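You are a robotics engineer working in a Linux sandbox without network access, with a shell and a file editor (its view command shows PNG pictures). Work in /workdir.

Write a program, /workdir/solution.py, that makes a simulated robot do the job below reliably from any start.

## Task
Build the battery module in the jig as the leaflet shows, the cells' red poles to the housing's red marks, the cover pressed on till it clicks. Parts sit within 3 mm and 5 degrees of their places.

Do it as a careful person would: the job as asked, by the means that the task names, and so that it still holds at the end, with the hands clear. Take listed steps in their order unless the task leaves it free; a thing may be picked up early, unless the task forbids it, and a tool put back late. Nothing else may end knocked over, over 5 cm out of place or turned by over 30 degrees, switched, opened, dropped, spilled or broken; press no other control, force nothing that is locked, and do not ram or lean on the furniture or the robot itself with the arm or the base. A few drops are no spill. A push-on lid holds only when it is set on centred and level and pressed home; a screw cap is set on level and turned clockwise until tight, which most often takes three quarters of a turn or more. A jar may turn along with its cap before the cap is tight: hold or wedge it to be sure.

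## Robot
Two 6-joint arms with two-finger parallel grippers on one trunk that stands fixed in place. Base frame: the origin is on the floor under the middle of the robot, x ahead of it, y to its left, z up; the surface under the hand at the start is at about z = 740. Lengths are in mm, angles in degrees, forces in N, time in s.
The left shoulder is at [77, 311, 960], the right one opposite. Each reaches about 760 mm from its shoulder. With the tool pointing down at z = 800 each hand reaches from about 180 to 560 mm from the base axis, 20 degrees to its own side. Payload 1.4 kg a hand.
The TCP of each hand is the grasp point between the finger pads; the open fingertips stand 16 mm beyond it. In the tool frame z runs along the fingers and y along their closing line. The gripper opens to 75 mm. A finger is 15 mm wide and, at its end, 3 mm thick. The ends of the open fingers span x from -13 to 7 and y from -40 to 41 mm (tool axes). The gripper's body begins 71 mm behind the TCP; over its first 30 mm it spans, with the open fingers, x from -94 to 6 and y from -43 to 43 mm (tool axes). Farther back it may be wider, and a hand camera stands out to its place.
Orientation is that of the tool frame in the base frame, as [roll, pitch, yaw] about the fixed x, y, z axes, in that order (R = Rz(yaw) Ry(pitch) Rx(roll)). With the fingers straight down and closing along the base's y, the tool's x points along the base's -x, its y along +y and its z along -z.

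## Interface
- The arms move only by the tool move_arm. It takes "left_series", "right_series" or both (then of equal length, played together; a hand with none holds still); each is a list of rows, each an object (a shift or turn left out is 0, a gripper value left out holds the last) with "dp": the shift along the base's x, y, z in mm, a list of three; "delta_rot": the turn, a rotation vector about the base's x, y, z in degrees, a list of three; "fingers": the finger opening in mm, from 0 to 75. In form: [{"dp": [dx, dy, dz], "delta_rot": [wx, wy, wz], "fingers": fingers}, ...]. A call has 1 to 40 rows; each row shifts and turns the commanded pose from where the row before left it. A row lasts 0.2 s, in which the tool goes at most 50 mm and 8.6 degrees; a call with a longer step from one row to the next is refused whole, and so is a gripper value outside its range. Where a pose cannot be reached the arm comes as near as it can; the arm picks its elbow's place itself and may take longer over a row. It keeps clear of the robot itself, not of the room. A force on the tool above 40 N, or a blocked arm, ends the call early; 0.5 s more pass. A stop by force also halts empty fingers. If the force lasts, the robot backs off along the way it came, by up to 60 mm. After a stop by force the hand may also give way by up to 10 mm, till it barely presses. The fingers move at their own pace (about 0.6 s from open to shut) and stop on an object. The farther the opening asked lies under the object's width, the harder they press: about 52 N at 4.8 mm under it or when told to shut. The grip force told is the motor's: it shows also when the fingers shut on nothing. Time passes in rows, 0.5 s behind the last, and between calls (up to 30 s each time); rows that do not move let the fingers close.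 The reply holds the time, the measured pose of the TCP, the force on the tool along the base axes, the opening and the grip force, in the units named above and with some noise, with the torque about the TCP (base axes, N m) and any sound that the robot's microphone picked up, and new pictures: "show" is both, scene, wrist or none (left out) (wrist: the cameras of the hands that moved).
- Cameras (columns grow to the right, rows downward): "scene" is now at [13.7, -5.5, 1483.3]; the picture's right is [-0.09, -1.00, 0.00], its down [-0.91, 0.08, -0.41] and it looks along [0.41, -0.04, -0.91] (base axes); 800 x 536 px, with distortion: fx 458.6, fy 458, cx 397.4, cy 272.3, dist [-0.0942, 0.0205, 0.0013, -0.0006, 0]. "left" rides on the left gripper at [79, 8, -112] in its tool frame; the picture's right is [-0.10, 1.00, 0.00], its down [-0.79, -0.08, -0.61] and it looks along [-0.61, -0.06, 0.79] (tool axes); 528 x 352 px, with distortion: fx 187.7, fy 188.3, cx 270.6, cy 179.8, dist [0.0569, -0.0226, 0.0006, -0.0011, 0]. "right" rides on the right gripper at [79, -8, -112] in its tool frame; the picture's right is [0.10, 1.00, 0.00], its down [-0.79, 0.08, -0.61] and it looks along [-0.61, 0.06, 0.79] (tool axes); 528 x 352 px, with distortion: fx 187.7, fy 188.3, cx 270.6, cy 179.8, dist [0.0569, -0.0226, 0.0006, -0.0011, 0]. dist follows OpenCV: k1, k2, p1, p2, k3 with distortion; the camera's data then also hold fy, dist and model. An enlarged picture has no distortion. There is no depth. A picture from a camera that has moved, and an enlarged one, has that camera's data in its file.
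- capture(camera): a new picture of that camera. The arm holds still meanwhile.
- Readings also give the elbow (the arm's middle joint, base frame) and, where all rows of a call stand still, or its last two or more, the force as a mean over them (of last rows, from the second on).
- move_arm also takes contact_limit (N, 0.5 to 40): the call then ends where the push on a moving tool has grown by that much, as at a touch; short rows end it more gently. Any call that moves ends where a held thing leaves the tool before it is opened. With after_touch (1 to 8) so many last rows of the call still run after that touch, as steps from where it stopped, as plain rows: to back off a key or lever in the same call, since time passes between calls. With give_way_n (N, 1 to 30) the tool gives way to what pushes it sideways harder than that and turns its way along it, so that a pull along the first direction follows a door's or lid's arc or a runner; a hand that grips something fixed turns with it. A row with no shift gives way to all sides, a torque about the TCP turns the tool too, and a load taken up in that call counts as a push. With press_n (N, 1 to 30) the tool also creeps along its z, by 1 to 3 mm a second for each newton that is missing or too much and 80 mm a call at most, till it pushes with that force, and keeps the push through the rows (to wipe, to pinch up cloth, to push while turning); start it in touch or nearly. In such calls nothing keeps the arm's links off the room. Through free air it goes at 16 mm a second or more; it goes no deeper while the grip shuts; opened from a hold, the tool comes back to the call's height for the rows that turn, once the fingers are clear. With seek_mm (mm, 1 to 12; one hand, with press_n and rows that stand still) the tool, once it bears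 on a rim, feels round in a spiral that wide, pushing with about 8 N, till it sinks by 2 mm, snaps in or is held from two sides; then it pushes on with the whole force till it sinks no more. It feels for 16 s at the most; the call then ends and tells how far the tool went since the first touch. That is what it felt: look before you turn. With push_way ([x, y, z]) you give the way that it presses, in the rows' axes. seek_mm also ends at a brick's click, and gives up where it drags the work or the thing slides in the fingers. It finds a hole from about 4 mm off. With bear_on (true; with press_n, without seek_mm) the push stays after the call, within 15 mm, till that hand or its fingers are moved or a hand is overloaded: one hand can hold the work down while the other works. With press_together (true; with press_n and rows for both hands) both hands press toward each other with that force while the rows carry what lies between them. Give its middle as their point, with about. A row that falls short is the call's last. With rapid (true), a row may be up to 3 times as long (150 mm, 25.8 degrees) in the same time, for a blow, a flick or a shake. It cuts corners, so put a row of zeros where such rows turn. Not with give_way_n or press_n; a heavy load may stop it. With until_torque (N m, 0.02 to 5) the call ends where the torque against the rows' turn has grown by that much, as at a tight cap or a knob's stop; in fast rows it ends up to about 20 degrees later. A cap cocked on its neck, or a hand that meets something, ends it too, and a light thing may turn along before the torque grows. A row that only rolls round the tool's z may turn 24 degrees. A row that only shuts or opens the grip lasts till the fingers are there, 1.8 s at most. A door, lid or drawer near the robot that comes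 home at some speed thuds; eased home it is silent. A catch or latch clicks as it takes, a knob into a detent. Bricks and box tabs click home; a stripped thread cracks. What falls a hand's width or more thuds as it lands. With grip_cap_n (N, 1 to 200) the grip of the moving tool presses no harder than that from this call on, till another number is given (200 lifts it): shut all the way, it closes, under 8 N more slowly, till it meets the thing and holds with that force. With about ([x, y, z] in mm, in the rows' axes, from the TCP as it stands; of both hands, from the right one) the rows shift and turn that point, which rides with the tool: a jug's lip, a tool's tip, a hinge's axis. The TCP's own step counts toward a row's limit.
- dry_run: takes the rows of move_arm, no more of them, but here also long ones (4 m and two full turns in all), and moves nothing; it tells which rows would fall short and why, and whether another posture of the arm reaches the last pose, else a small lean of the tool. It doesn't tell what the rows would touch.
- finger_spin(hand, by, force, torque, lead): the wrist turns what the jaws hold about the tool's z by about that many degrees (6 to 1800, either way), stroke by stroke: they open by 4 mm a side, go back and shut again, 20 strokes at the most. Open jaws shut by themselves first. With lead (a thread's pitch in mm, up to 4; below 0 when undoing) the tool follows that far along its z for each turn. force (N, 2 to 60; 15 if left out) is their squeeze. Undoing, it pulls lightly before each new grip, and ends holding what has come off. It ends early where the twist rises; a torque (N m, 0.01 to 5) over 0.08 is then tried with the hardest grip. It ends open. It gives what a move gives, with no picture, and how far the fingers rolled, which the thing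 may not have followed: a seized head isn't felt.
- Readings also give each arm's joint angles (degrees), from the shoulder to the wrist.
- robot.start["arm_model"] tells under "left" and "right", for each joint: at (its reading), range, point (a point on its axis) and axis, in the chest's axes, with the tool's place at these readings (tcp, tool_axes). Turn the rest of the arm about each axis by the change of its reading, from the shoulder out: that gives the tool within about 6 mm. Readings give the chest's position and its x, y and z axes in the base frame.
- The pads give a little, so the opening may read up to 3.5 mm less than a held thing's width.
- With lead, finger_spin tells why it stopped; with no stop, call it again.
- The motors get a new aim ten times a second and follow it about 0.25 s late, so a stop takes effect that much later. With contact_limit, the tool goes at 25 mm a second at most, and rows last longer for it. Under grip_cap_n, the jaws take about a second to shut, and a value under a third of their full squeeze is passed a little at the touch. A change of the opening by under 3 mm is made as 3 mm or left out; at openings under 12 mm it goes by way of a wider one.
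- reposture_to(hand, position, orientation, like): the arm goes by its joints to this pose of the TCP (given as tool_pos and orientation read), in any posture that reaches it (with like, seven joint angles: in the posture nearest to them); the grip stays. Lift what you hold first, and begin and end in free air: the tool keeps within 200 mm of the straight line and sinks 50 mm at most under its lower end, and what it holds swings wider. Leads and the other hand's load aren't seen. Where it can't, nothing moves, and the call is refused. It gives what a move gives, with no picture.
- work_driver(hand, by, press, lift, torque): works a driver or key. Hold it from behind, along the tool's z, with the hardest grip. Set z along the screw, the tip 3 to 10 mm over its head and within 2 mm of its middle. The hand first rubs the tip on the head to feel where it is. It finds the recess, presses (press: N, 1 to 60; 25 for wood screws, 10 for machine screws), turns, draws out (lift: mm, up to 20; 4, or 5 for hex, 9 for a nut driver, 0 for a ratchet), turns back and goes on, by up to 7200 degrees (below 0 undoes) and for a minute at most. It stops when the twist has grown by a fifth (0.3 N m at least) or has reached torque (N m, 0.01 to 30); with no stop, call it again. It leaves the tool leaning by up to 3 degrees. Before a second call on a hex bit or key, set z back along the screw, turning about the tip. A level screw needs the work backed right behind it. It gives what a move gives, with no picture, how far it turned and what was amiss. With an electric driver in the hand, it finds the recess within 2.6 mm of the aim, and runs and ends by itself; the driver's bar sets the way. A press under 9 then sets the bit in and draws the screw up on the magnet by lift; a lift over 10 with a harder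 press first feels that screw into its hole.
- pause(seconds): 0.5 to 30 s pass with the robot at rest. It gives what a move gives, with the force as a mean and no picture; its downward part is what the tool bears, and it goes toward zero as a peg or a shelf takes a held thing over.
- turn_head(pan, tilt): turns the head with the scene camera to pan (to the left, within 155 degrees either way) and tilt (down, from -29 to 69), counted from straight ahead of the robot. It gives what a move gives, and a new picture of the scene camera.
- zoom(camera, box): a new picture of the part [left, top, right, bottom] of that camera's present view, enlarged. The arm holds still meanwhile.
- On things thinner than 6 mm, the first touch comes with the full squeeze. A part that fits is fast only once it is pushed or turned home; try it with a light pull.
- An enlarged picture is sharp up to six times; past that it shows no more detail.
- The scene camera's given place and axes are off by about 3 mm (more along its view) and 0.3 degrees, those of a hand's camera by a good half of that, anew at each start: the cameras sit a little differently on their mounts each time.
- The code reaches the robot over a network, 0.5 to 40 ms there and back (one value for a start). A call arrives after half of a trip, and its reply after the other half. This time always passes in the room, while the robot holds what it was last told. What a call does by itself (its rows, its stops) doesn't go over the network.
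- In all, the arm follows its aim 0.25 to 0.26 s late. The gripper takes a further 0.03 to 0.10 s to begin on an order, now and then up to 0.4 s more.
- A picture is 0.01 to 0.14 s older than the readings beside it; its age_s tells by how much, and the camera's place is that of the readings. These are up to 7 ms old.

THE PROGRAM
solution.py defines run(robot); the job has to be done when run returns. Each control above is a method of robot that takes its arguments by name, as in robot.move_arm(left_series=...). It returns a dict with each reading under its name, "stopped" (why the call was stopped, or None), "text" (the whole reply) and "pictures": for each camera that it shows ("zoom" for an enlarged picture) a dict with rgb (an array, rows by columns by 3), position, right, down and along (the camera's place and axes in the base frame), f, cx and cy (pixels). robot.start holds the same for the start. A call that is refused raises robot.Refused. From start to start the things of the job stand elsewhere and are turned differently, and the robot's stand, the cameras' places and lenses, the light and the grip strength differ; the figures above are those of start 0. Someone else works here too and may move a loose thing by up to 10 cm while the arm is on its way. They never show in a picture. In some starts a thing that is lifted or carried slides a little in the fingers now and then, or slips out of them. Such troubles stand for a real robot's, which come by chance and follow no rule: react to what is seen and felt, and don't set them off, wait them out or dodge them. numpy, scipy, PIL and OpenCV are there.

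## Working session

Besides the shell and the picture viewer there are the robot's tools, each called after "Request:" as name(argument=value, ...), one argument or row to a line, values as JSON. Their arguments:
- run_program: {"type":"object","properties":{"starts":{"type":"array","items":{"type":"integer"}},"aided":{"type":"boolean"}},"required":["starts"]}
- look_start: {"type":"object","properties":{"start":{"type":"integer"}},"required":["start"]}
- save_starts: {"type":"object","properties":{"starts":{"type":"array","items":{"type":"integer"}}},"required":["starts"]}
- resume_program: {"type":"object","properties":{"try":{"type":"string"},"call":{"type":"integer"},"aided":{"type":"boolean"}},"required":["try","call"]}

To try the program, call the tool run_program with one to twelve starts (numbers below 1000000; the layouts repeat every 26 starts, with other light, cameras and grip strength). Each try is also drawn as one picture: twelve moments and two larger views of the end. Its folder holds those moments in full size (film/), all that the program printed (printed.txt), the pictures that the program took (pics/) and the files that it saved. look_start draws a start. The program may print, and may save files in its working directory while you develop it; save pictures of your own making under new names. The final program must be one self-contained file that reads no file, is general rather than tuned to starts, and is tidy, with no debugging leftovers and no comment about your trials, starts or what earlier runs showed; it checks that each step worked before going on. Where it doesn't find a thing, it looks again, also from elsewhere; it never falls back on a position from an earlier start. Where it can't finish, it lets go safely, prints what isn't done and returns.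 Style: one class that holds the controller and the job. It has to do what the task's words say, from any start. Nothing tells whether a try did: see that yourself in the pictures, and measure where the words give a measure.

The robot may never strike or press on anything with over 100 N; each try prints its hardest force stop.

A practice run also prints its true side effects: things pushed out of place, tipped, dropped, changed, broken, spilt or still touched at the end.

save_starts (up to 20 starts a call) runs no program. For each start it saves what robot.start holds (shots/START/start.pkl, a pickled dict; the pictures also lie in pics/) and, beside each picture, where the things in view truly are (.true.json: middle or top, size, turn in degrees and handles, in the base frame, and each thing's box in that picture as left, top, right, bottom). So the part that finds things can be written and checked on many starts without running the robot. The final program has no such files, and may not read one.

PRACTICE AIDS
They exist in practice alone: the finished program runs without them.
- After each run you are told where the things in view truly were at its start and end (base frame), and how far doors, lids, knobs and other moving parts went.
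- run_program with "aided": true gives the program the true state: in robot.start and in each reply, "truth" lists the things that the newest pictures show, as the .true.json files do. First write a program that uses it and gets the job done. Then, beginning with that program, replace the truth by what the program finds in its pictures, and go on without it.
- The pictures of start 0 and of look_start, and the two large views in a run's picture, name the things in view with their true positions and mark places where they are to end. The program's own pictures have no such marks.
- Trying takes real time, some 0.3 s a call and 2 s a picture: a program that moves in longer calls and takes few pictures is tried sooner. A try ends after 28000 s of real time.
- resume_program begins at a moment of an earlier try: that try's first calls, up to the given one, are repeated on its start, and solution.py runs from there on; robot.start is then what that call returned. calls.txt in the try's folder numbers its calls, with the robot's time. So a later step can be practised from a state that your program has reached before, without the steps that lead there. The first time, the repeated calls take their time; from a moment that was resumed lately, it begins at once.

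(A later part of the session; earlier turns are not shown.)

```bash
cd /workdir && cat src/f_job.py
```

```text
# ------------------------------------------------------------------------------------ the job

class Setback(Exception):
    """A step didn't go as planned; it may be tried again."""


class ModuleBuilder:
    PARK = tool_pose((240, -470, 920), -10, 10)
    LOOKOUT = tool_pose((500, -230, 910), 25, 10)
    HEAD_TILT = 52
    CLEAR_Z = BENCH_Z + 135
    ATTEMPTS = 6
    TRIES = ((0, 0, 8), (0, 0, 10), (0.8, 0.6, 12), (-0.8, -0.6, 14), (0.8, -0.6, 16), (-0.8, 0.6, 18), (0, 0, 28))
    SPOTS = ((-150, 0), (-150, 45), (-150, -45), (-190, 20), (-190, -40), (-150, -95), (-200, 80), (-200, -100))

    def __init__(self, robot):
        self.robot = robot
        self.reply = robot.start
        self.lenses = dict(robot.start["pictures"])
        self.things = []
        self.fixtures = {}
        self.placed = {}
        self.housing = None
        self.clicked = False
        self.used_grips = []
        self.refuted = []
        self.arms = {side: self.new_arm(side) for side in SIDES}
        self.take_readings(robot.start)
        for arm in self.arms.values():
            arm.aim = arm.read
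            arm.camera.pose = inverse(arm.read) @ camera_pose(self.lenses[arm.side])

    @staticmethod
    def new_arm(side):
        tool = body_of("tool")
        hand = [body_of(name, MODELS[name], parent=tool) for name in ("finger +", "finger -", "palm")]
        return Record(side=side, tool=tool, hand=hand, links=[body_of("link", MODELS["link"]) for _ in range(2)],
                      camera=body_of(side, parent=tool), held=None, sightings=[], parked=False)

    # ---- moving

    def take_readings(self, reply):
        self.reply = reply
        self.clicked |= bool(re.search(r"heard:.*(snap|click)", reply.get("text", "")))
        for side, arm in self.arms.items():
            turn = Rotation.from_euler("xyz", reply[side + "_orientation"], degrees=True)
            arm.read = pose_of(reply[side + "_tool_pos"], turn.as_rotvec(degrees=True))
            arm.opening, arm.force = reply[side + "_width"], np.array(reply[side + "_ft_force"])
            arm.tool.pose = true_pose(arm, arm.read)
            arm.hand[0].pose, arm.hand[1].pose = at(y=arm.opening / 2), at(y=-arm.opening / 2)
            for link, pose in zip(arm.links, links_at(side, joints_of(side, arm.read))):
                link.pose = pose

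    def send(self, arm, aims, fingers=None):
        """Takes the arm's command through these poses, one to a row."""
        arm.parked = False
        for first in range(0, len(aims), 40):
            poses = [arm.aim] + aims[first:first + 40]
            rows = rows_through(poses)
            if fingers is not None:
                rows[0]["fingers"] = float(np.clip(fingers, 0, 75))
            self.take_readings(self.robot.move_arm(**{arm.side + "_series": rows}))
            stop = self.reply["stopped"] or ""
            short = "out of reach" in self.reply["text"]
            arm.aim = arm.read if stop or short else poses[-1]
            if arm.held and (arm.opening < max(1, arm.grip.width - 5) or "left the tool" in stop):
                raise Setback(f"the {self.unload(arm).name} slipped out of the fingers")
            if stop or (short and np.abs(difference(aims[-1], arm.read)).max() > 15):
                raise Setback(f"the {arm.side} arm {stop or 'fell short'}")

    @staticmethod
    def unload(arm):
        part, arm.held = arm.held, None
        part.askew = False
        attach(part, None)
        return part

    def follow(self, arm, aims, pace, fingers=None):
        """Takes the arm's command through these poses, by at most pace mm to a row."""
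        rows = [arm.aim]
        for aim in aims:
            for pose in line(rows[-1], aim, pace):
                rows += unhurried(arm, rows[-1], pose)
        self.send(arm, rows[1:], fingers)

    def glide(self, arm, pose, pace=8.0, fingers=None):
        """Moves the tool in a straight line."""
        self.follow(arm, [aim_for(arm, p) for p in line(arm.tool.pose, pose, 25)], pace, fingers)

    def set_fingers(self, arm, opening):
        self.send(arm, [arm.aim] * 2, opening)

    @staticmethod
    def strain(arm):
        """How much farther than in free air the tool is from its command: a measure of how hard it is pushed."""
        return difference(arm.read, arm.aim)

    def touching(self, arm):
        """Whether the tool is pushed up by more than the joints' friction accounts for."""
        return arm.force[2] > (4 if self.strain(arm)[2] > 1.2 else 6.5)

    def check_free(self, arm):
        """Makes sure that the tool, which ought to be in free air, doesn't bear on anything."""
        strain = self.strain(arm)[:3]
        if np.linalg.norm(strain) > 8 and unit(strain) @ arm.force > 10:
            self.follow(arm, [arm.read], 8)
            raise Setback(f"the {arm.side} hand met something")

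    def note_lag(self, arm, share=1.0):
        """Takes what the tool lags behind its command, in free air, as the zero of the strain."""
        arm.aim = moved(arm.aim, share * self.strain(arm))

    def nudge(self, arm, step, pivot=None):
        """Shifts the command, and turns it about a point."""
        lever = at(*(np.zeros(3) if pivot is None else pivot - arm.tool.pose[:3, 3]) + arm.aim[:3, 3])
        self.follow(arm, [leaned(arm, lever @ pose_of(step[:3], step[3:]) @ inverse(lever) @ arm.aim)], 3)

    def route(self, arm, goal):
        """The commands that lead up, across above everything on the bench and short of the leaflet, and down."""
        start = arm.tool.pose
        load = apply(arm.held.pose, arm.held.model.points) if arm.held else np.zeros((0, 3))
        bulk = np.vstack([finger_points(75), PALM_POINTS, load])
        first, last = (within_reach(arm, raised(p, max(0, self.CLEAR_Z - apply(p, bulk)[:, 2].min())), 8)
                       for p in (start, goal))
        back = self.housing.pose[0, 3] + 50 if self.housing else np.inf
        corners = np.array([first[:3, 3], first[:3, 3], last[:3, 3], last[:3, 3]])
        if abs(first[1, 3] - last[1, 3]) > 110:
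            corners[1:3, 0] = np.minimum(corners[1:3, 0], back)
        gone = np.r_[0, np.cumsum(np.linalg.norm(np.diff(corners, axis=0), axis=1) + 1e-3)]
        postures = joints_of(arm.side, first), joints_of(arm.side, last)
        count = int(max(gone[-1] / 25, np.abs(postures[1] - postures[0]).max() / 6)) + 2
        across = [tool_at(arm.side, joints) for joints in np.linspace(*postures, count)]
        for pose, far in zip(across, np.linspace(0, gone[-1], count)):
            pose[:3, 3] = [np.interp(far, gone, column) for column in corners.T]
        return [aim_for(arm, pose) for pose in line(start, first, 20) + across[1:] + line(last, goal, 20)]

    def travel(self, arm, goal, fingers=None):
        self.follow(arm, self.route(arm, goal), 35, fingers)
        self.check_free(arm)
        self.note_lag(arm)

    def park(self, *arms):
        for arm in arms:
            if not arm.parked:
                self.travel(arm, mirrored(arm.side, self.PARK), 75)
                arm.parked = True

    # ---- looking

    def limbs(self):
        return [body for arm in self.arms.values() for body in arm.hand + arm.links]

    def scene(self):
        return self.things + self.limbs()

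    def standing(self):
        return [body for body in self.things if all(body is not arm.held for arm in self.arms.values())]

    def loose_parts(self):
        return [body for body in self.standing() if body.name not in self.fixtures and not rides_on(body, self.housing)]

    def near(self, point, distance):
        return [body for body in self.standing() if np.linalg.norm(corners_of(body) - point, axis=1).min() < distance]

    def head(self):
        return body_of("scene", pose=camera_pose(self.lenses["scene"]))

    def zoom(self, camera, point, radius):
        """An enlarged picture that reaches radius mm to either side of a point."""
        lens = self.lenses[camera.name]
        size = np.array(lens["rgb"].shape[1::-1])
        seen = apply(inverse(world(camera)), point)
        depth = max(seen[2], 40)
        flat = np.clip(seen[:2] / depth, -1.3, 1.3)
        bulge = 1 + lens["dist"][0] * (flat @ flat) + lens["dist"][1] * (flat @ flat) ** 2
        half = size * min(0.5, radius / depth * lens["f"] / size[0])
        middle = np.clip(flat * bulge * lens["f"] + (lens["cx"], lens["cy"]), half, size - half)
        reply = self.robot.zoom(camera=camera.name, box=np.r_[middle - half, middle + half].tolist())
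        return view_of(reply["pictures"]["zoom"], camera, depth)

    def look(self, arm, point, doubt, target=None, from_head=False):
        """Finds where the tool truly is, which may be doubt mm off, by the things round a point.
        The target, or the part in the hand, is found anew as well. Gives the things that it went by."""
        views = [self.zoom(arm.camera, point, 85 + 4 * doubt)]
        unknowns = [loose(arm.tool, doubt / 2, doubt / 4)]
        if from_head:
            views.append(self.zoom(self.head(), point, 125))
            unknowns.append(loose(views[1].camera, 2, 0.2))
        bodies = self.locate(arm, views[0], self.near(point, 130 + 4 * doubt), unknowns[0], doubt)
        if not bodies and doubt < 16:
            return self.look(arm, point, doubt + 9, target, from_head)
        part = arm.held or target
        others = [body for body in bodies if body is not part]
        unknowns += [self.play_of(body) for body in others if body.name not in self.fixtures]
        if part:
            unknown, options = self.slides(arm, doubt) if arm.held else self.shifts(part, doubt)
            refit(views, others + [part], self.scene(), unknowns + [unknown], [part], options, 2 + 0.4 * doubt)
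        elif others:
            refine(views, others, self.scene(), unknowns)
        if bodies and not (target and absent([target], 0.3)):
            note_sighting(arm)
        return bodies

    def locate(self, arm, view, bodies, unknown, doubt):
        """Finds the tool by the bodies in its camera's view. Gives them, or none if they aren't recognised."""
        if not bodies:
            return []
        expected = arm.tool.pose
        options = [at(*shift * (8 + doubt)) @ expected for shift in np.r_[[(0, 0, 0)], np.eye(3), -np.eye(3)]]
        refit([view], bodies, self.scene(), [unknown], bodies, options, 3 + 1.4 * doubt)
        if support(bodies) > 0.4:
            return bodies
        arm.tool.pose = unknown.mean = expected
        return []

    @staticmethod
    def slides(arm, doubt):
        """The held part as an unknown, and the poses to which it may have slid in the fingers."""
        pose, give = centred(arm.held.pose, arm.grip), doubt / 6
        down = -arm.tool.pose[2, :3] * (1, 0, 1)
        options = [at(*far * down) @ pose for far in range(-4, 25, 4)]
        return loose(arm.held, (give, 0.5, give), (0.8, give, 0.8), pose), options

    def shifts(self, part, doubt):
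        """A standing part as an unknown, and the poses that it may have instead: higher, or nearer to the head."""
        sight = world(self.head())[:3, 3] - middle_of(part)
        shifts = [UP * z for z in range(0, 26, 5)] + [sight / sight[2] * z for z in (-15, -7, 7, 15)]
        return resting(part, 0.3 * doubt, 0.4 * doubt, 0.15 * doubt), [at(*shift) @ part.pose for shift in shifts]

    def play_of(self, body):
        """How far a thing that stands by may turn out to be from where it was last seen."""
        if body is self.housing:
            return loose(body, (0.15, 0.15, 0.01), (0.01, 0.01, 0.1))
        if body.parent is self.housing:
            mean = moved(body.pose, 0.15 * difference(body.place, body.pose))
            return loose(body, (0.2, 0.2, 0.02), (0.3 if body.name == "cell" else 0.05, 0.05, 0.2), mean)
        if body.parent:
            return loose(body, (0.7, 0.1, 0.02), (0.7, 0.02, 0.05))
        return loose(body, (0.5, 0.5, 0.05), (0.05, 0.05, 0.7))

    # ---- finding the things

    def get_ready(self):
        """Clears the head's view, and finds how each hand's camera sits on its mount from the fingers that it sees."""
        self.park(*self.arms.values())
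        self.take_readings(self.robot.turn_head(pan=0, tilt=self.HEAD_TILT))
        self.lenses["scene"] = self.reply["pictures"]["scene"]
        for arm in self.arms.values():
            view = self.zoom(arm.camera, arm.tool.pose[:3, 3], 95)
            refine([view], arm.hand[:2], arm.hand[:2], [loose(arm.camera, 1.5, 0.1)])

    def take_stock(self):
        """Makes sure of where the loose parts are, and searches for all that is missing."""
        self.park(*self.arms.values())
        for body in self.loose_parts():
            if not upright(world(body)) or self.confirm(self.head(), body) < 0.5:
                self.things.remove(body)
        fits = []
        for views in self.outlooks():
            for name in filter(self.missing, KINDS):
                fits += self.search(name, views)
            if not any(map(self.missing, KINDS)):
                break
        for body in sorted(fits, key=lambda fit: -fit.score):
            self.admit(body, 0.4)

    def missing(self, name):
        return sum(body.name == name for body in self.things) < KINDS[name].count

    def outlooks(self):
        """Sets of pictures of the bench: from the head, and then from each hand."""
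        for x in (520, 280):
            yield [self.zoom(self.head(), (x, y, BENCH_Z), 360) for y in (230, -230)]
        for arm in self.arms.values():
            pose = mirrored(arm.side, self.LOOKOUT)
            self.travel(arm, pose)
            points = [np.array([x, y * pose[1, 3], BENCH_Z]) for x, y in ((580, 0.2), (620, 1.2))]
            self.look(arm, points[0], 20)
            yield [self.zoom(arm.camera, point, 200) for point in points]
            self.park(arm)

    def search(self, name, views):
        """Takes a close look at each patch of the right colour, till all of a kind are found. Gives the fits."""
        kind, fits = KINDS[name], []
        for view in views:
            for pixel in seeds(view, self.things, self.limbs(), kind.colour, kind.patch):
                known = [body for body in self.things if body.name == name]
                if self.missing(name) and np.isinf(render(view, known, np.array([pixel]))[0][0]):
                    fits.append(self.examine(name, view.camera, point_at(view, pixel, BENCH_Z + 20)))
                    self.admit(fits[-1], 0.55 if upright(fits[-1].pose) else 0.75)
        for body in sorted(fits, key=lambda fit: -fit.score):
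            self.admit(body, 0.55 if not upright(body.pose) else 0.4 if kind.grips else 0.2)
        return fits

    def examine(self, name, camera, spot):
        """The best fit of a thing at a spot: standing or, if that matches poorly, fallen over."""
        kind = KINDS[name]
        view = self.zoom(camera, spot, 100 + 0.5 * np.ptp(MODELS[name].points, axis=0).max())
        around_it = self.scene(), [*self.fixtures.values(), *self.placed.values()]
< truncated lines 300-524 >
...g(arm):
                self.follow(arm, [raised(arm.read, 3)], 3)
            elif high:
                self.note_lag(arm)
                keep = above if height > above + 10 or (height > above - 5 and aside > 3) else 5
                self.nudge(arm, np.r_[0.75 * error[:2], keep - height, error[3:]])
            elif aside < slack:
                self.nudge(arm, np.r_[0.3 * error[:2], 0.5 - height, 0, 0, 0])
            else:
                self.nudge(arm, np.r_[0.6 * error[:2], 0.6 * (3 - height), 0, 0, 0])
            slack += 0.4 * (not high)
            seen = self.look(arm, middle_of(part), 4, target)
        else:
            raise Setback(f"the fingers don't get round the {part.name}")
        in_hand = inverse(arm.tool.pose) @ world(part)
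        self.set_fingers(arm, 0)
        if not max(1, grip.width - 4.5) < arm.opening < grip.width + 2.5:
            raise Setback(f"the fingers didn't close on the {part.name}")
        arm.held, arm.grip, part.parent, part.pose = part, grip, arm.tool, centred(in_hand, grip)
        self.glide(arm, raised(arm.tool.pose, 25), 5)
        self.look(arm, middle_of(part), 8)
        return arm

    def draw_back(self, arm, opening):
        """Eases off, opens the fingers this wide and lifts them clear."""
        self.follow(arm, [arm.read], 5)
        if arm.held:
            self.unload(arm)
        self.set_fingers(arm, opening)
        self.follow(arm, [raised(arm.aim, 20)], 4)
        self.glide(arm, raised(arm.tool.pose, 20), fingers=60 if opening < 60 else 75)

    def put_down(self, arm, spot):
        """Sets the held part on the bench, or into a slot of the rack."""
        part = arm.held
        rack = self.fixtures["full rack"] if apply(spot, part.model.points)[:, 2].min() > BENCH_Z + 4 else None
        gate, slack, leeway = (14, 1.2, 2) if rack else (0, 5, 6)
        self.deliver(arm, step_of(None, part.name, inverse(self.housing.pose) @ spot, [], gate,
                                  release=KINDS[part.name].spare, slack=slack, leeway=leeway))
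        part.pose = moved(part.pose, difference(spot, part.pose) * (0, 0, 1, 1, 1, 0))
        attach(part, rack)

    def deliver(self, arm, step):
        """Carries the held part to a step's place, lowers it in and lets go."""
        part = arm.held
        self.bring(arm, step)
        for k, (x, y, push) in enumerate(self.TRIES):
            if self.lower(arm, step, at(x, y), push):
                break
            if k and world(part)[2, 3] - self.place_of(step)[2, 3] < step.guided:
                break
            self.follow(arm, [raised(arm.read, 12), raised(arm.read, 9)], 3)
            self.note_lag(arm)
            self.watch(arm, step)
        else:
            raise Setback(f"the {part.name} doesn't go into its place")
        self.draw_back(arm, arm.grip.width + step.release)

    def bring(self, arm, step):
        """Takes the held part through a step's way points, each of them only once it is lined up at the last."""
        part, place = arm.held, self.place_of(step)
        for k, (x, y, z) in enumerate(step.entry):
            goal = moved(place, np.r_[self.housing.pose[:3, :3] @ (x, y, z + step.gate), 0, 0, 0])
            (self.glide if k else self.travel)(arm, goal @ inverse(part.pose))
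            for again in range(5):
                self.check_free(arm)
                self.watch(arm, step, 5 if k or again else 12, place)
                error = difference(goal, world(part))
                print("   bring", error, self.strain(arm)[:3])
                if k + 1 == len(step.entry) or (abs(error[1]) < 2 and error[2] < 4 and abs(error[5]) < 3):
                    break
                self.nudge(arm, 0.75 * error, world(part)[:3, 3])
            self.note_lag(arm)

    def watch(self, arm, step, doubt=3, place=None):
        """Looks at the held part and at what lies under it. A close fit isn't tried blind."""
        under = (world(arm.held) if place is None else place)[:3, 3]
        if not self.look(arm, (under + middle_of(arm.held)) / 2, doubt, from_head=True) and step.gate:
            raise Setback(f"the place for the {arm.held.name} isn't seen from the hand")
        if step.gate and arm.held.shown[0] > 40 and support([arm.held], 0) < 0.15:
            raise Setback(f"the {arm.held.name} doesn't sit in the fingers as it should")

    def lower(self, arm, step, offset, push):
        """Steers the held part down into its place, a look to each small step; tells whether it got there.
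        It pushes with about push N at the most."""
        part, blocked = arm.held, 0
        length = np.abs(part.model.points[:, :2]).max()
        for _ in range(45):
            error = difference(offset @ self.place_of(step), world(part))
            height, over, before = -error[2], -error[2] - step.gate, arm.read[2, 3]
            off = (np.abs(error[:2]).max() + 0.7 * length * np.radians(abs(error[5]))) / step.slack
            if over > 2 and not self.touching(arm):
                self.note_lag(arm, 0.6)
            print("   lower", error, "over %.1f strain" % over, self.strain(arm), self.reply[arm.side + "_ft_force"])
            if height < step.drop if step.drop else self.touching(arm) and height < step.leeway + 0.16 * push:
                return True
            if blocked > (1 if off > 2 else 4):
                return False
            if over < 5 and np.linalg.norm(error[:2]) > 15:
                raise Setback(f"the {part.name} has strayed from its place")
            if over > 2:
                sink = max(1.5, 0.35 * over)
            else:
                sink = np.clip(height - step.drop, 2.5, 2.5 if over > -3 else 7) / max(1, off) ** 2
            sink = max(sink, 1, 0.1 * push * blocked)
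            self.steer(arm, error, min(sink, (push - arm.force[2]) / 1.8, push + 4 - self.strain(arm)[2]), over)
            if blocked == 3:
                self.wiggle(arm)
            blocked = blocked + 1 if self.touching(arm) and arm.read[2, 3] > before - 1 else 0
            self.watch(arm, step)
        return False

    def steer(self, arm, error, sink, over):
        """One step down that lessens the held part's error. Near a close fit, over mm above it, the step is gentler.
        The soft wrist gives way outwards under a push, so the command is drawn in as the push grows."""
        strain, shift, turn = self.strain(arm), 0.75 * error[:2], 0.7 * error[3:]
        if self.touching(arm):
            out = outward(arm, arm.read)[:2]
            shift, strain[:2] = 1.2 * error[:2] - sink * out, strain[:2] - max(0, strain[2]) * out
        if over < 2 or self.touching(arm):
            shift = np.clip(shift, strain[:2] - 6, strain[:2] + 6)
        if over < 8 or self.touching(arm):
            turn = np.clip(0.6 * error[3:], -0.5, 0.5) * (np.abs(error[3:]) > (0.8, 0.8, 0.3))
        self.nudge(arm, np.r_[shift, -sink, turn], world(arm.held)[:3, 3])

    def wiggle(self, arm):
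        """Takes the command round in a spiral, out and back, so that a part that stands on a rim slips in."""
        turns = np.linspace(0, 1, 37)[1:]
        circle = 5 * np.sin(np.pi * turns) * np.exp(6j * np.pi * turns)
        self.send(arm, [at(z.real, z.imag) @ arm.aim for z in circle])

    def poise(self, arm, touch, target=None):
        """Steers the closed fingers by sight to just above a pose."""
        self.park(*(other for other in self.arms.values() if other is not arm))
        self.travel(arm, raised(touch, 22), 0)
        for k in range(8):
            seen = self.look(arm, apply(touch, FINGER_TIP * UP), 5 if k else 12, from_head=True)
            if not seen:
                raise Setback(f"the {arm.side} hand's camera shows nothing to go by")
            self.verify(seen, None if k else target)
            error = difference(touch, arm.tool.pose)
            if error[2] > -7 and np.linalg.norm(error[:2]) < 1.5:
                break
            self.nudge(arm, np.r_[0.75 * error[:2], 0.6 * (error[2] + 3), 0, 0, 0])
            self.check_free(arm)
        self.note_lag(arm)

    def push_free(self, part):
        """Pushes a part out of a corner, or into reach. For a thin part the fingertips slide lightly on the bench."""
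        arm, stroke = self.plan_stroke(part)
        if not arm:
            self.refute(part, f"the {part.name} is out of reach")
        self.poise(arm, stroke[0], part)
        for goal in stroke[:1] * 4 + [pose for ends in zip(stroke, stroke[1:]) for pose in line(*ends, 6)]:
            step = 0.8 * difference(goal, arm.tool.pose)
            step[2] = np.clip(max(step[2], (arm.force[2] - 6) / 3), -3, 3)
            self.nudge(arm, step)
            if np.linalg.norm(arm.force) > 20:
                break
        self.draw_back(arm, 0)

    def press(self, part, force):
        """Presses on a part with the closed fingers, up to this force or till the cover clicks; gives the arm."""
        arm, top = self.arms["right"], apply(world(part), KINDS[part.name].top)
        yaw = np.degrees(np.arctan2(*(top - SHOULDER)[1::-1])) if part.name == "cover" else 0
        touch = tool_pose(top, yaw, 24) @ at(x=-6, z=-FINGER_TIP)
        self.poise(arm, touch)
        for _ in range(20):
            if arm.force[2] > force or (self.clicked and part.name == "cover"):
                break
            drift = difference(touch, arm.tool.pose)[:2]
            self.follow(arm, [at(*np.clip(0.5 * drift, -1, 1), -2.5) @ arm.aim], 1.5)
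            print("   press", self.strain(arm), arm.tool.pose[:3, 3] - touch[:3, 3], arm.force)
        self.draw_back(arm, 0)
        return arm

    # ---- the steps

    def fetch(self, step):
        """Picks up a part for a step, after shifting it within reach or standing it up if need be."""
        for _ in range(5):
            part, grip, spot = self.choose(step)
            if not grip:
                self.push_free(part)
                self.take_stock()
                continue
            fallen = not upright(world(part))
            arm = self.pick(part, grip)
            if spot is None:
                return arm
            self.put_down(arm, spot)
            if fallen:
                if KINDS[part.name].period == 360:  # which way round it is may not have shown while it lay
                    self.things.remove(part)
                self.take_stock()
        raise Setback(f"the {step.name} can't be brought within reach")

    def seat_error(self, part, step):
        """How far a part is off its place: sideways, upwards, and in its turn."""
        error = difference(world(part), self.place_of(step))
        turn = wrap(yaw_of(world(part)) - yaw_of(self.place_of(step)), KINDS[part.name].period)
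        return np.linalg.norm(error[:2]), error[2], abs(turn) * (KINDS[part.name].period >= 180)

    def seated(self, part, step):
        aside, height, turn = self.seat_error(part, step)
        return upright(world(part)) and aside < 3 and height < 2.5 and turn < 5 and support([part]) > 0.35

    def insert(self, step):
        """Puts a part into a step's place, and presses it down if it stays high. Gives the part."""
        arm = self.fetch(step)
        part, self.clicked = arm.held, False
        try:
            self.deliver(arm, step)
        except Setback:
            if arm.held or self.seat_error(part, step)[0] > 3:
                raise
            self.draw_back(arm, arm.opening + 6)
        for force in (12, 25, None):
            part.pose = moved(part.pose, difference(self.place_of(step), part.pose) * (0.5, 0.5, 1, 1, 1, 0))
            self.look(arm, middle_of(part), 4, part, from_head=True)
            print("   placed", difference(part.pose, self.place_of(step)), support([part]))
            if self.seated(part, step):
                return part
            aside, height, _ = self.seat_error(part, step)
            if not force or aside > 3 or height < 2.5:
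                raise Setback(f"the {part.name} isn't seen to sit in its place")
            arm = self.press(part, force)

    def free_hands(self, step):
        """Sets down what a hand still holds, and takes the hands away."""
        for arm in self.arms.values():
            if not arm.parked and "robot's body" in self.reply["text"]:
                self.follow(arm, [at(x=25, z=10) @ arm.read], 4)
            if arm.held:
                self.glide(arm, raised(arm.tool.pose, 45), 4)
                grip = Record(**dict(vars(arm.grip), pose=inverse(arm.held.pose)))
                spot = self.plan_ferry(arm.held, step, [(np.inf, grip)])[2]
                self.put_down(arm, self.bench_spots(arm.held, [world(arm.held)])[0] if spot is None else spot)
            elif not arm.parked:
                self.draw_back(arm, arm.opening + 6)
            self.park(arm)

    def do_step(self, step):
        """Does a step, starting it afresh after each setback; tells whether it is done."""
        self.used_grips, self.refuted = [], []
        for attempt in range(self.ATTEMPTS):
            try:
                if attempt:
                    self.free_hands(step)
                if attempt or not self.housing:
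                    self.take_stock()
                if not self.housing:
                    raise Setback("the jig isn't in sight")
                if step.label not in self.placed:
                    there = [body for body in self.loose_parts() if body.name == step.name and self.seated(body, step)]
                    self.accept(there[0] if there else self.insert(step), step)
                if step.name == "cover" and not self.clicked:
                    self.press(self.placed["cover"], 32)
                    if not self.clicked:
                        raise Setback("the cover hasn't clicked")
                return True
            except (Setback, self.robot.Refused) as setback:
                print(f"{step.label}: {setback}")
        return False

    def accept(self, part, step):
        attach(part, self.housing)
        self.placed[step.label], part.place = part, step.place
        part.pose = moved(part.pose, difference(part.place, part.pose) * (0, 0, 1, 1, 1, 0))

    def withdraw(self, step):
        """Ends with both hands empty and clear of the work."""
        for attempt in range(4):
            try:
                for arm in self.arms.values():
                    if arm.held and attempt == 3:
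                        self.draw_back(arm, arm.opening + 10)
                return self.free_hands(step)
            except (Setback, self.robot.Refused) as setback:
                print(f"withdrawing: {setback}")

    def build(self):
        self.get_ready()
        for k, step in enumerate(STEPS):
            if not self.do_step(step):
                print("Not done:", ", ".join(later.label for later in STEPS[k:]))
                break
        else:
            print("The module is built and its cover has clicked.")
        self.withdraw(step)


def run(robot):
    ModuleBuilder(robot).build()
```

```bash
cd /workdir && sed -n 295,530p src/f_job.py
```

```text
    def examine(self, name, camera, spot):
        """The best fit of a thing at a spot: standing or, if that matches poorly, fallen over."""
        kind = KINDS[name]
        view = self.zoom(camera, spot, 100 + 0.5 * np.ptp(MODELS[name].points, axis=0).max())
        around_it = self.scene(), [*self.fixtures.values(), *self.placed.values()]
        fits = [fit_near(view, name, spot, [at(yaw=wrap(yaw, kind.period)) for yaw in range(0, kind.period, 15)],
                         *around_it)]
        if kind.rests and self.trust(fits[0]) < 0.65:
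            rests = kind.rests + [pose_of(turn=(180, 0, 0))]
            fits.append(fit_near(view, name, spot, [at(yaw=yaw) @ rest for yaw in range(0, 360, 15) for rest in rests],
                                 *around_it))
        body = max(fits, key=self.trust)
        if body.score > 0.2:
            self.confirm(camera, body)
        body.score = self.trust(body)
        return body

    def trust(self, fit):
        """A fit's score, less for each time that such a fit has been refuted."""
        same = [body for body in self.refuted if (body.name, upright(body.pose)) == (fit.name, upright(fit.pose))]
        return fit.score * 0.8 ** sum(np.linalg.norm(middle_of(fit) - middle_of(body)) < 15 for body in same)

    def refute(self, body, why):
        """Forgets a thing, so that it is searched for afresh, and breaks the step off."""
        if not body.parent:
            self.things.remove(body)
            self.refuted.append(body)
        raise Setback(why)

    def verify(self, seen, target):
        """Makes sure that a look has shown the things that it ought to show, and above all its target."""
        for body in seen:
            if body in self.loose_parts() and absent([body], 0.4 if body is target else 0.1):
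                self.refute(body, f"a {body.name} is no longer where it was seen")

    def confirm(self, camera, body):
        """Takes a close look at a thing that stands on its own; tells how well it matches."""
        view, scene = self.zoom(camera, middle_of(body), 150), [other for other in self.scene() if other is not body]
        unknowns = [loose(body, (2, 0.3, 0.1), (2, 0.1, 0.2)) if body.parent else resting(body, 5, 8)]
        refit([view], [body], scene + [body], unknowns, [body], [body.pose, body.pose @ at(yaw=2)], 6)
        body.score = support([body]) * resemblance(view, body, scene)
        return support([body])

    def admit(self, body, least):
        """Takes a fit for a thing on the bench if it matches this well and nothing else stands there."""
        taken = clearance(middle_of(body)[None], self.things) < 0 or any(
            np.linalg.norm(middle_of(body) - middle_of(other)) < 10 for other in self.things)
        if taken or body.score < least or not self.missing(body.name):
            return
        if not KINDS[body.name].grips:
            self.fixtures[body.name] = body
            for part in self.loose_parts():
                if not part.parent:
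                    settle(part, world(self.head())[:3, 3], self.fixtures.values())
        self.things.append(body)
        if body.name == "full jig":
            body.model = MODELS["jig"]
            self.housing = body_of("housing", MODELS["housing"], body.pose)
            self.things.append(self.housing)
        if body.name == "full rack":
            body.model = MODELS["rack"]
            self.things += [body_of("separator", MODELS["separator"], slot, body) for slot in RACK_SLOTS]

    # ---- planning

    def room_for(self, arm, tool, opening, part):
        """How much room, in the joints and round the hand, a tool pose at a part leaves; below 0, none."""
        margin = min(reach_margin(arm, tool), 15)
        if margin < 0:
            return margin
        fingers, palm = apply(tool, finger_points(opening)), apply(tool, PALM_POINTS)
        fixtures = self.fixtures.values()
        others = [body for body in self.things if body is not part and body not in fixtures]
        under_fingers = min(fingers[:, 2].min() - BENCH_Z, clearance(fingers, fixtures))
        room = min(1.5 * (clearance(np.vstack([fingers, palm]), others) - 2), 4 * (under_fingers + 3),
                   min(palm[:, 2].min() - BENCH_Z, clearance(palm, fixtures, 25)) - 8)
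        awkward = 0.02 * abs(joints_of(arm.side, tool)[4]) + 2 * abs(tool[2, 0] + 0.35)
        return min(margin, reach_margin(arm, raised(tool, 25)) + 3, room) * (1 - awkward / 15)

    def grip_merit(self, part, pose, grip):
        """The room that a grip on a part with this pose leaves."""
        arm, tool = self.arms[grip.side], pose @ grip.pose
        if tool[2, 2] > -0.3 or abs(tool[2, 1]) > 0.6:
            return -np.inf
        if grip.leans:
            tool = within_reach(arm, tool, 10)
        return self.room_for(arm, tool, grip.width + KINDS[part.name].spare, part)

    def meets_body(self, pose, grip):
        """Whether the arm would come close to the robot's own body on its way to a grip on a part with this pose."""
        arm = self.arms[grip.side]
        aims = self.route(arm, at(x=-12) @ pose @ grip.pose)
        rows = rows_through([arm.aim] + aims[::-1 - len(aims) // 40][::-1])
        return "robot's body" in self.robot.dry_run(**{arm.side + "_series": rows})["text"]

    def step_grip(self, part, pose, step):
        """The merit of the best grip with which the part can go to its step's place, and that grip."""
        if not upright(pose):
            return -np.inf, None
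        period = KINDS[part.name].period
        grips = [Record(**dict(vars(grip), pose=at(yaw=turn) @ grip.pose), turn=turn)
                 for grip in step.grips for turn in range(0, 360, period)]
        return max(((self.grip_merit(part, pose, grip), grip) for grip in grips), key=lambda option: option[0])

    def bench_spots(self, part, turns):
        """Poses with these orientations in which a part rests in front of the jig, where it has the most room."""
        corners = np.vstack([corners_of(body)[:, :2] for body in self.things if body is not part])
        shapes = [apply(turn, part.model.points) for turn in turns]
        room = 30 + max((np.ptp(shape[:, :2], axis=0).max() / 2 for shape in shapes), default=0)
        points = [apply(self.housing.pose, (x, y, 0))[:2] for x, y in self.SPOTS]
        gaps = [min(room, np.linalg.norm(corners - point, axis=1).min()) for point in points]
        points = [point for point, gap in zip(points, gaps) if gap == max(gaps)][:3]
        return [at(*point - (shape.min(0) + shape.max(0))[:2] / 2, BENCH_Z - shape[:, 2].min()) @ turn
                for point in points for turn, shape in zip(turns, shapes)]

    def spots_for(self, part):
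        """Poses in which a part can be set down: on the bench, or in a free slot of the rack.
        A low part that has fallen over may be let go at a slant, from which it rights itself."""
        rests = [] if upright(world(part)) else KINDS[part.name].rests
        if part.name == "separator" and not rests:
            others = [body for body in self.things if body is not part]
            slots = [self.fixtures["full rack"].pose @ slot @ at(yaw=yaw) for slot in RACK_SLOTS for yaw in (0, 180)]
            return [slot for slot in slots if clearance(apply(slot, [(0, 0, 35)]), others) > 8]
        slants = [pose_of(turn=turn_of(rest) / 6) for rest in rests if part.model.points[:, 2].max() < 20]
        return self.bench_spots(part, [at(yaw=yaw) @ rest for rest in [np.eye(4)] + slants + rests
                                       for yaw in range(0, 360, 30)])

    def plan_ferry(self, part, step, grips):
        """Chooses one of these grips, each given with its merit, and a spot to set the part down at, such that
        its step's grip can take it there or after further moves. Gives the plan's merit, the grip and the spot."""
        pose, kind, spots = world(part), KINDS[part.name], self.spots_for(part)
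        worth = np.array([self.step_grip(part, spot, step)[0] for spot in spots])
        if grips and not upright(pose):
            merits = np.array([[self.grip_merit(part, spot, grip) for grip in kind.grips] for spot in spots])
            for _ in range(2):
                by_grip = np.minimum(merits, worth[:, None]).max(0)
                worth = np.maximum(worth, 0.4 * np.minimum(merits, by_grip).max(1))
        plans = []
        for (merit, grip), (onward, spot) in product(grips, zip(worth, spots)):
            if onward > 0:
                ease = 1 - np.linalg.norm(difference(spot, pose)[3:]) / 1500
                plans.append((min(merit, onward, self.grip_merit(part, spot, grip)) * ease, grip, spot))
        plans = sorted((plan for plan in plans if plan[0] > 0), key=lambda plan: plan[0])
        while plans:
            merit, grip, spot = plans.pop()
            if part in self.standing() and self.meets_body(pose, grip):
                plans = [plan for plan in plans if plan[1] is not grip]
            elif not self.meets_body(spot, grip):
                return merit, grip, spot
        return 0, None, None

    def ferry_grips(self, part):
        """The grips with which a part can be shifted, each with its merit. One that has been used counts for less."""
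        options = [(self.grip_merit(part, world(part), grip) / 2 ** sum(grip is used for used in self.used_grips), grip)
                   for grip in KINDS[part.name].grips]
        return [option for option in options if option[0] > 0]

    def plan_stroke(self, part):
        """The arm and the tool's poses with which the closed fingers push a part to where it can be gripped."""
        pose, middle = world(part), middle_of(part)
        outline = apply(pose, surface_points(part.name))
        others = [body for body in self.things if body is not part]
        middle[2] = np.clip(outline[:, 2].max() - 10, BENCH_Z + 2, outline[:, 2].min() + 20)
        plans = [(0, None, None)]
        for way, far in product(ring(0, 0, 1, 0, 24), (45, 80, 125, 180)):
            if clearance(np.vstack([outline + 4 * UP + way * gone for gone in range(15, far, 15)]), others) < 0:
                continue
            onward = max(self.grip_merit(part, at(*way * far) @ pose, grip) for grip in KINDS[part.name].grips)
            start = middle + way * (((outline - middle) @ way).min() - 16)
            for arm, yaw in product(self.arms.values(), range(-120, 121, 30) if onward > 0 else ()):
                tools = [within_reach(arm, tool_pose(start + way * gone, yaw, 15) @ at(z=-FINGER_TIP), 10)
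                         for gone in np.linspace(0, far + 10, 5)]
                room = min(self.room_for(arm, tool, 0, part if k else None) for k, tool in enumerate(tools))
                plans.append((min(room, onward) * (1 - far / 400), arm, tools))
        return max(plans, key=lambda plan: plan[0])[1:]

    def choose(self, step):
        """A part for a step, a grip on it if there is one and, if it has to be shifted or stood up first, the spot."""
        front, place = apply(self.housing.pose, (-150, 0, 0)), self.place_of(step)[:3, 3]
        parts = [body for body in self.loose_parts() if body.name == step.name]
        parts.sort(key=lambda body: (np.linalg.norm((middle_of(body) - place)[:2]) > 60, not upright(world(body)),
                                     np.linalg.norm(middle_of(body) - front)))
        for part in parts:
            merit, grip = self.step_grip(part, world(part), step)
            if merit > -10 and self.meets_body(world(part), grip):
                merit = -np.inf
            if merit < 9:
                better, ferry_grip, spot = self.plan_ferry(part, step, self.ferry_grips(part))
                if better > max(0, merit + 3):
                    self.used_grips.append(ferry_grip)
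                    return part, ferry_grip, spot
            if merit > (-10 if part is parts[-1] else 0):
                part.pose = part.pose @ at(yaw=grip.turn)
                grip.pose = at(yaw=-grip.turn) @ grip.pose
                return part, grip, None
        if not parts:
            raise Setback(f"no {step.name} is in sight")
        return parts[0], None, None

    def place_of(self, step):
        """Where a part belongs, going by where the parts that it fits onto truly are."""
        nominal = self.housing.pose @ step.place
        shifts = [difference(world(self.placed[s.label]) @ inverse(s.place) @ step.place, nominal)
                  for s in STEPS if s.label in step.on]
        return moved(nominal, np.mean(shifts, axis=0) * (1, 1, 0, 0, 0, 1)) if shifts else nominal

    # ---- handling

    def pick(self, part, grip):
        """Takes a part, steering the open fingers round it by sight; gives the arm that holds it."""
        arm = self.arms[grip.side]
        self.park(*(other for other in self.arms.values() if other is not arm))
        tips = apply(world(part) @ grip.pose, (0, 0, FINGER_TIP))
        above = corners_of(part)[:, 2].max() - tips[2] + 8
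        hover = within_reach(arm, raised(world(part) @ grip.pose, above + 25), 10)
        self.travel(arm, hover, grip.width + KINDS[part.name].spare)
        target = None if part.parent else part
        seen = self.look(arm, middle_of(part), 14, target, from_head=True)
        self.verify(seen, target)
        slack = 2.2
        for _ in range(14):
            if not seen or absent([part.parent or part], 0.3) or (target and support([target]) < 0.25):
                self.refute(part, f"the {part.name} is no longer where it was seen")
            error = difference(within_reach(arm, world(part) @ grip.pose, 10), arm.tool.pose)
            print("   approach", error, self.strain(arm)[:3])
            height, aside, high = -error[2], np.linalg.norm(error[:2]), -error[2] > min(12, above - 3)
            if height < (7 if self.touching(arm) else 1.5) and aside < slack:
                break
            self.check_free(arm)
            if self.touching(arm):
                self.follow(arm, [raised(arm.read, 3)], 3)
            elif high:
                self.note_lag(arm)
                keep = above if height > above + 10 or (height > above - 5 and aside > 3) else 5
                self.nudge(arm, np.r_[0.75 * error[:2], keep - height, error[3:]])
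            elif aside < slack:
```

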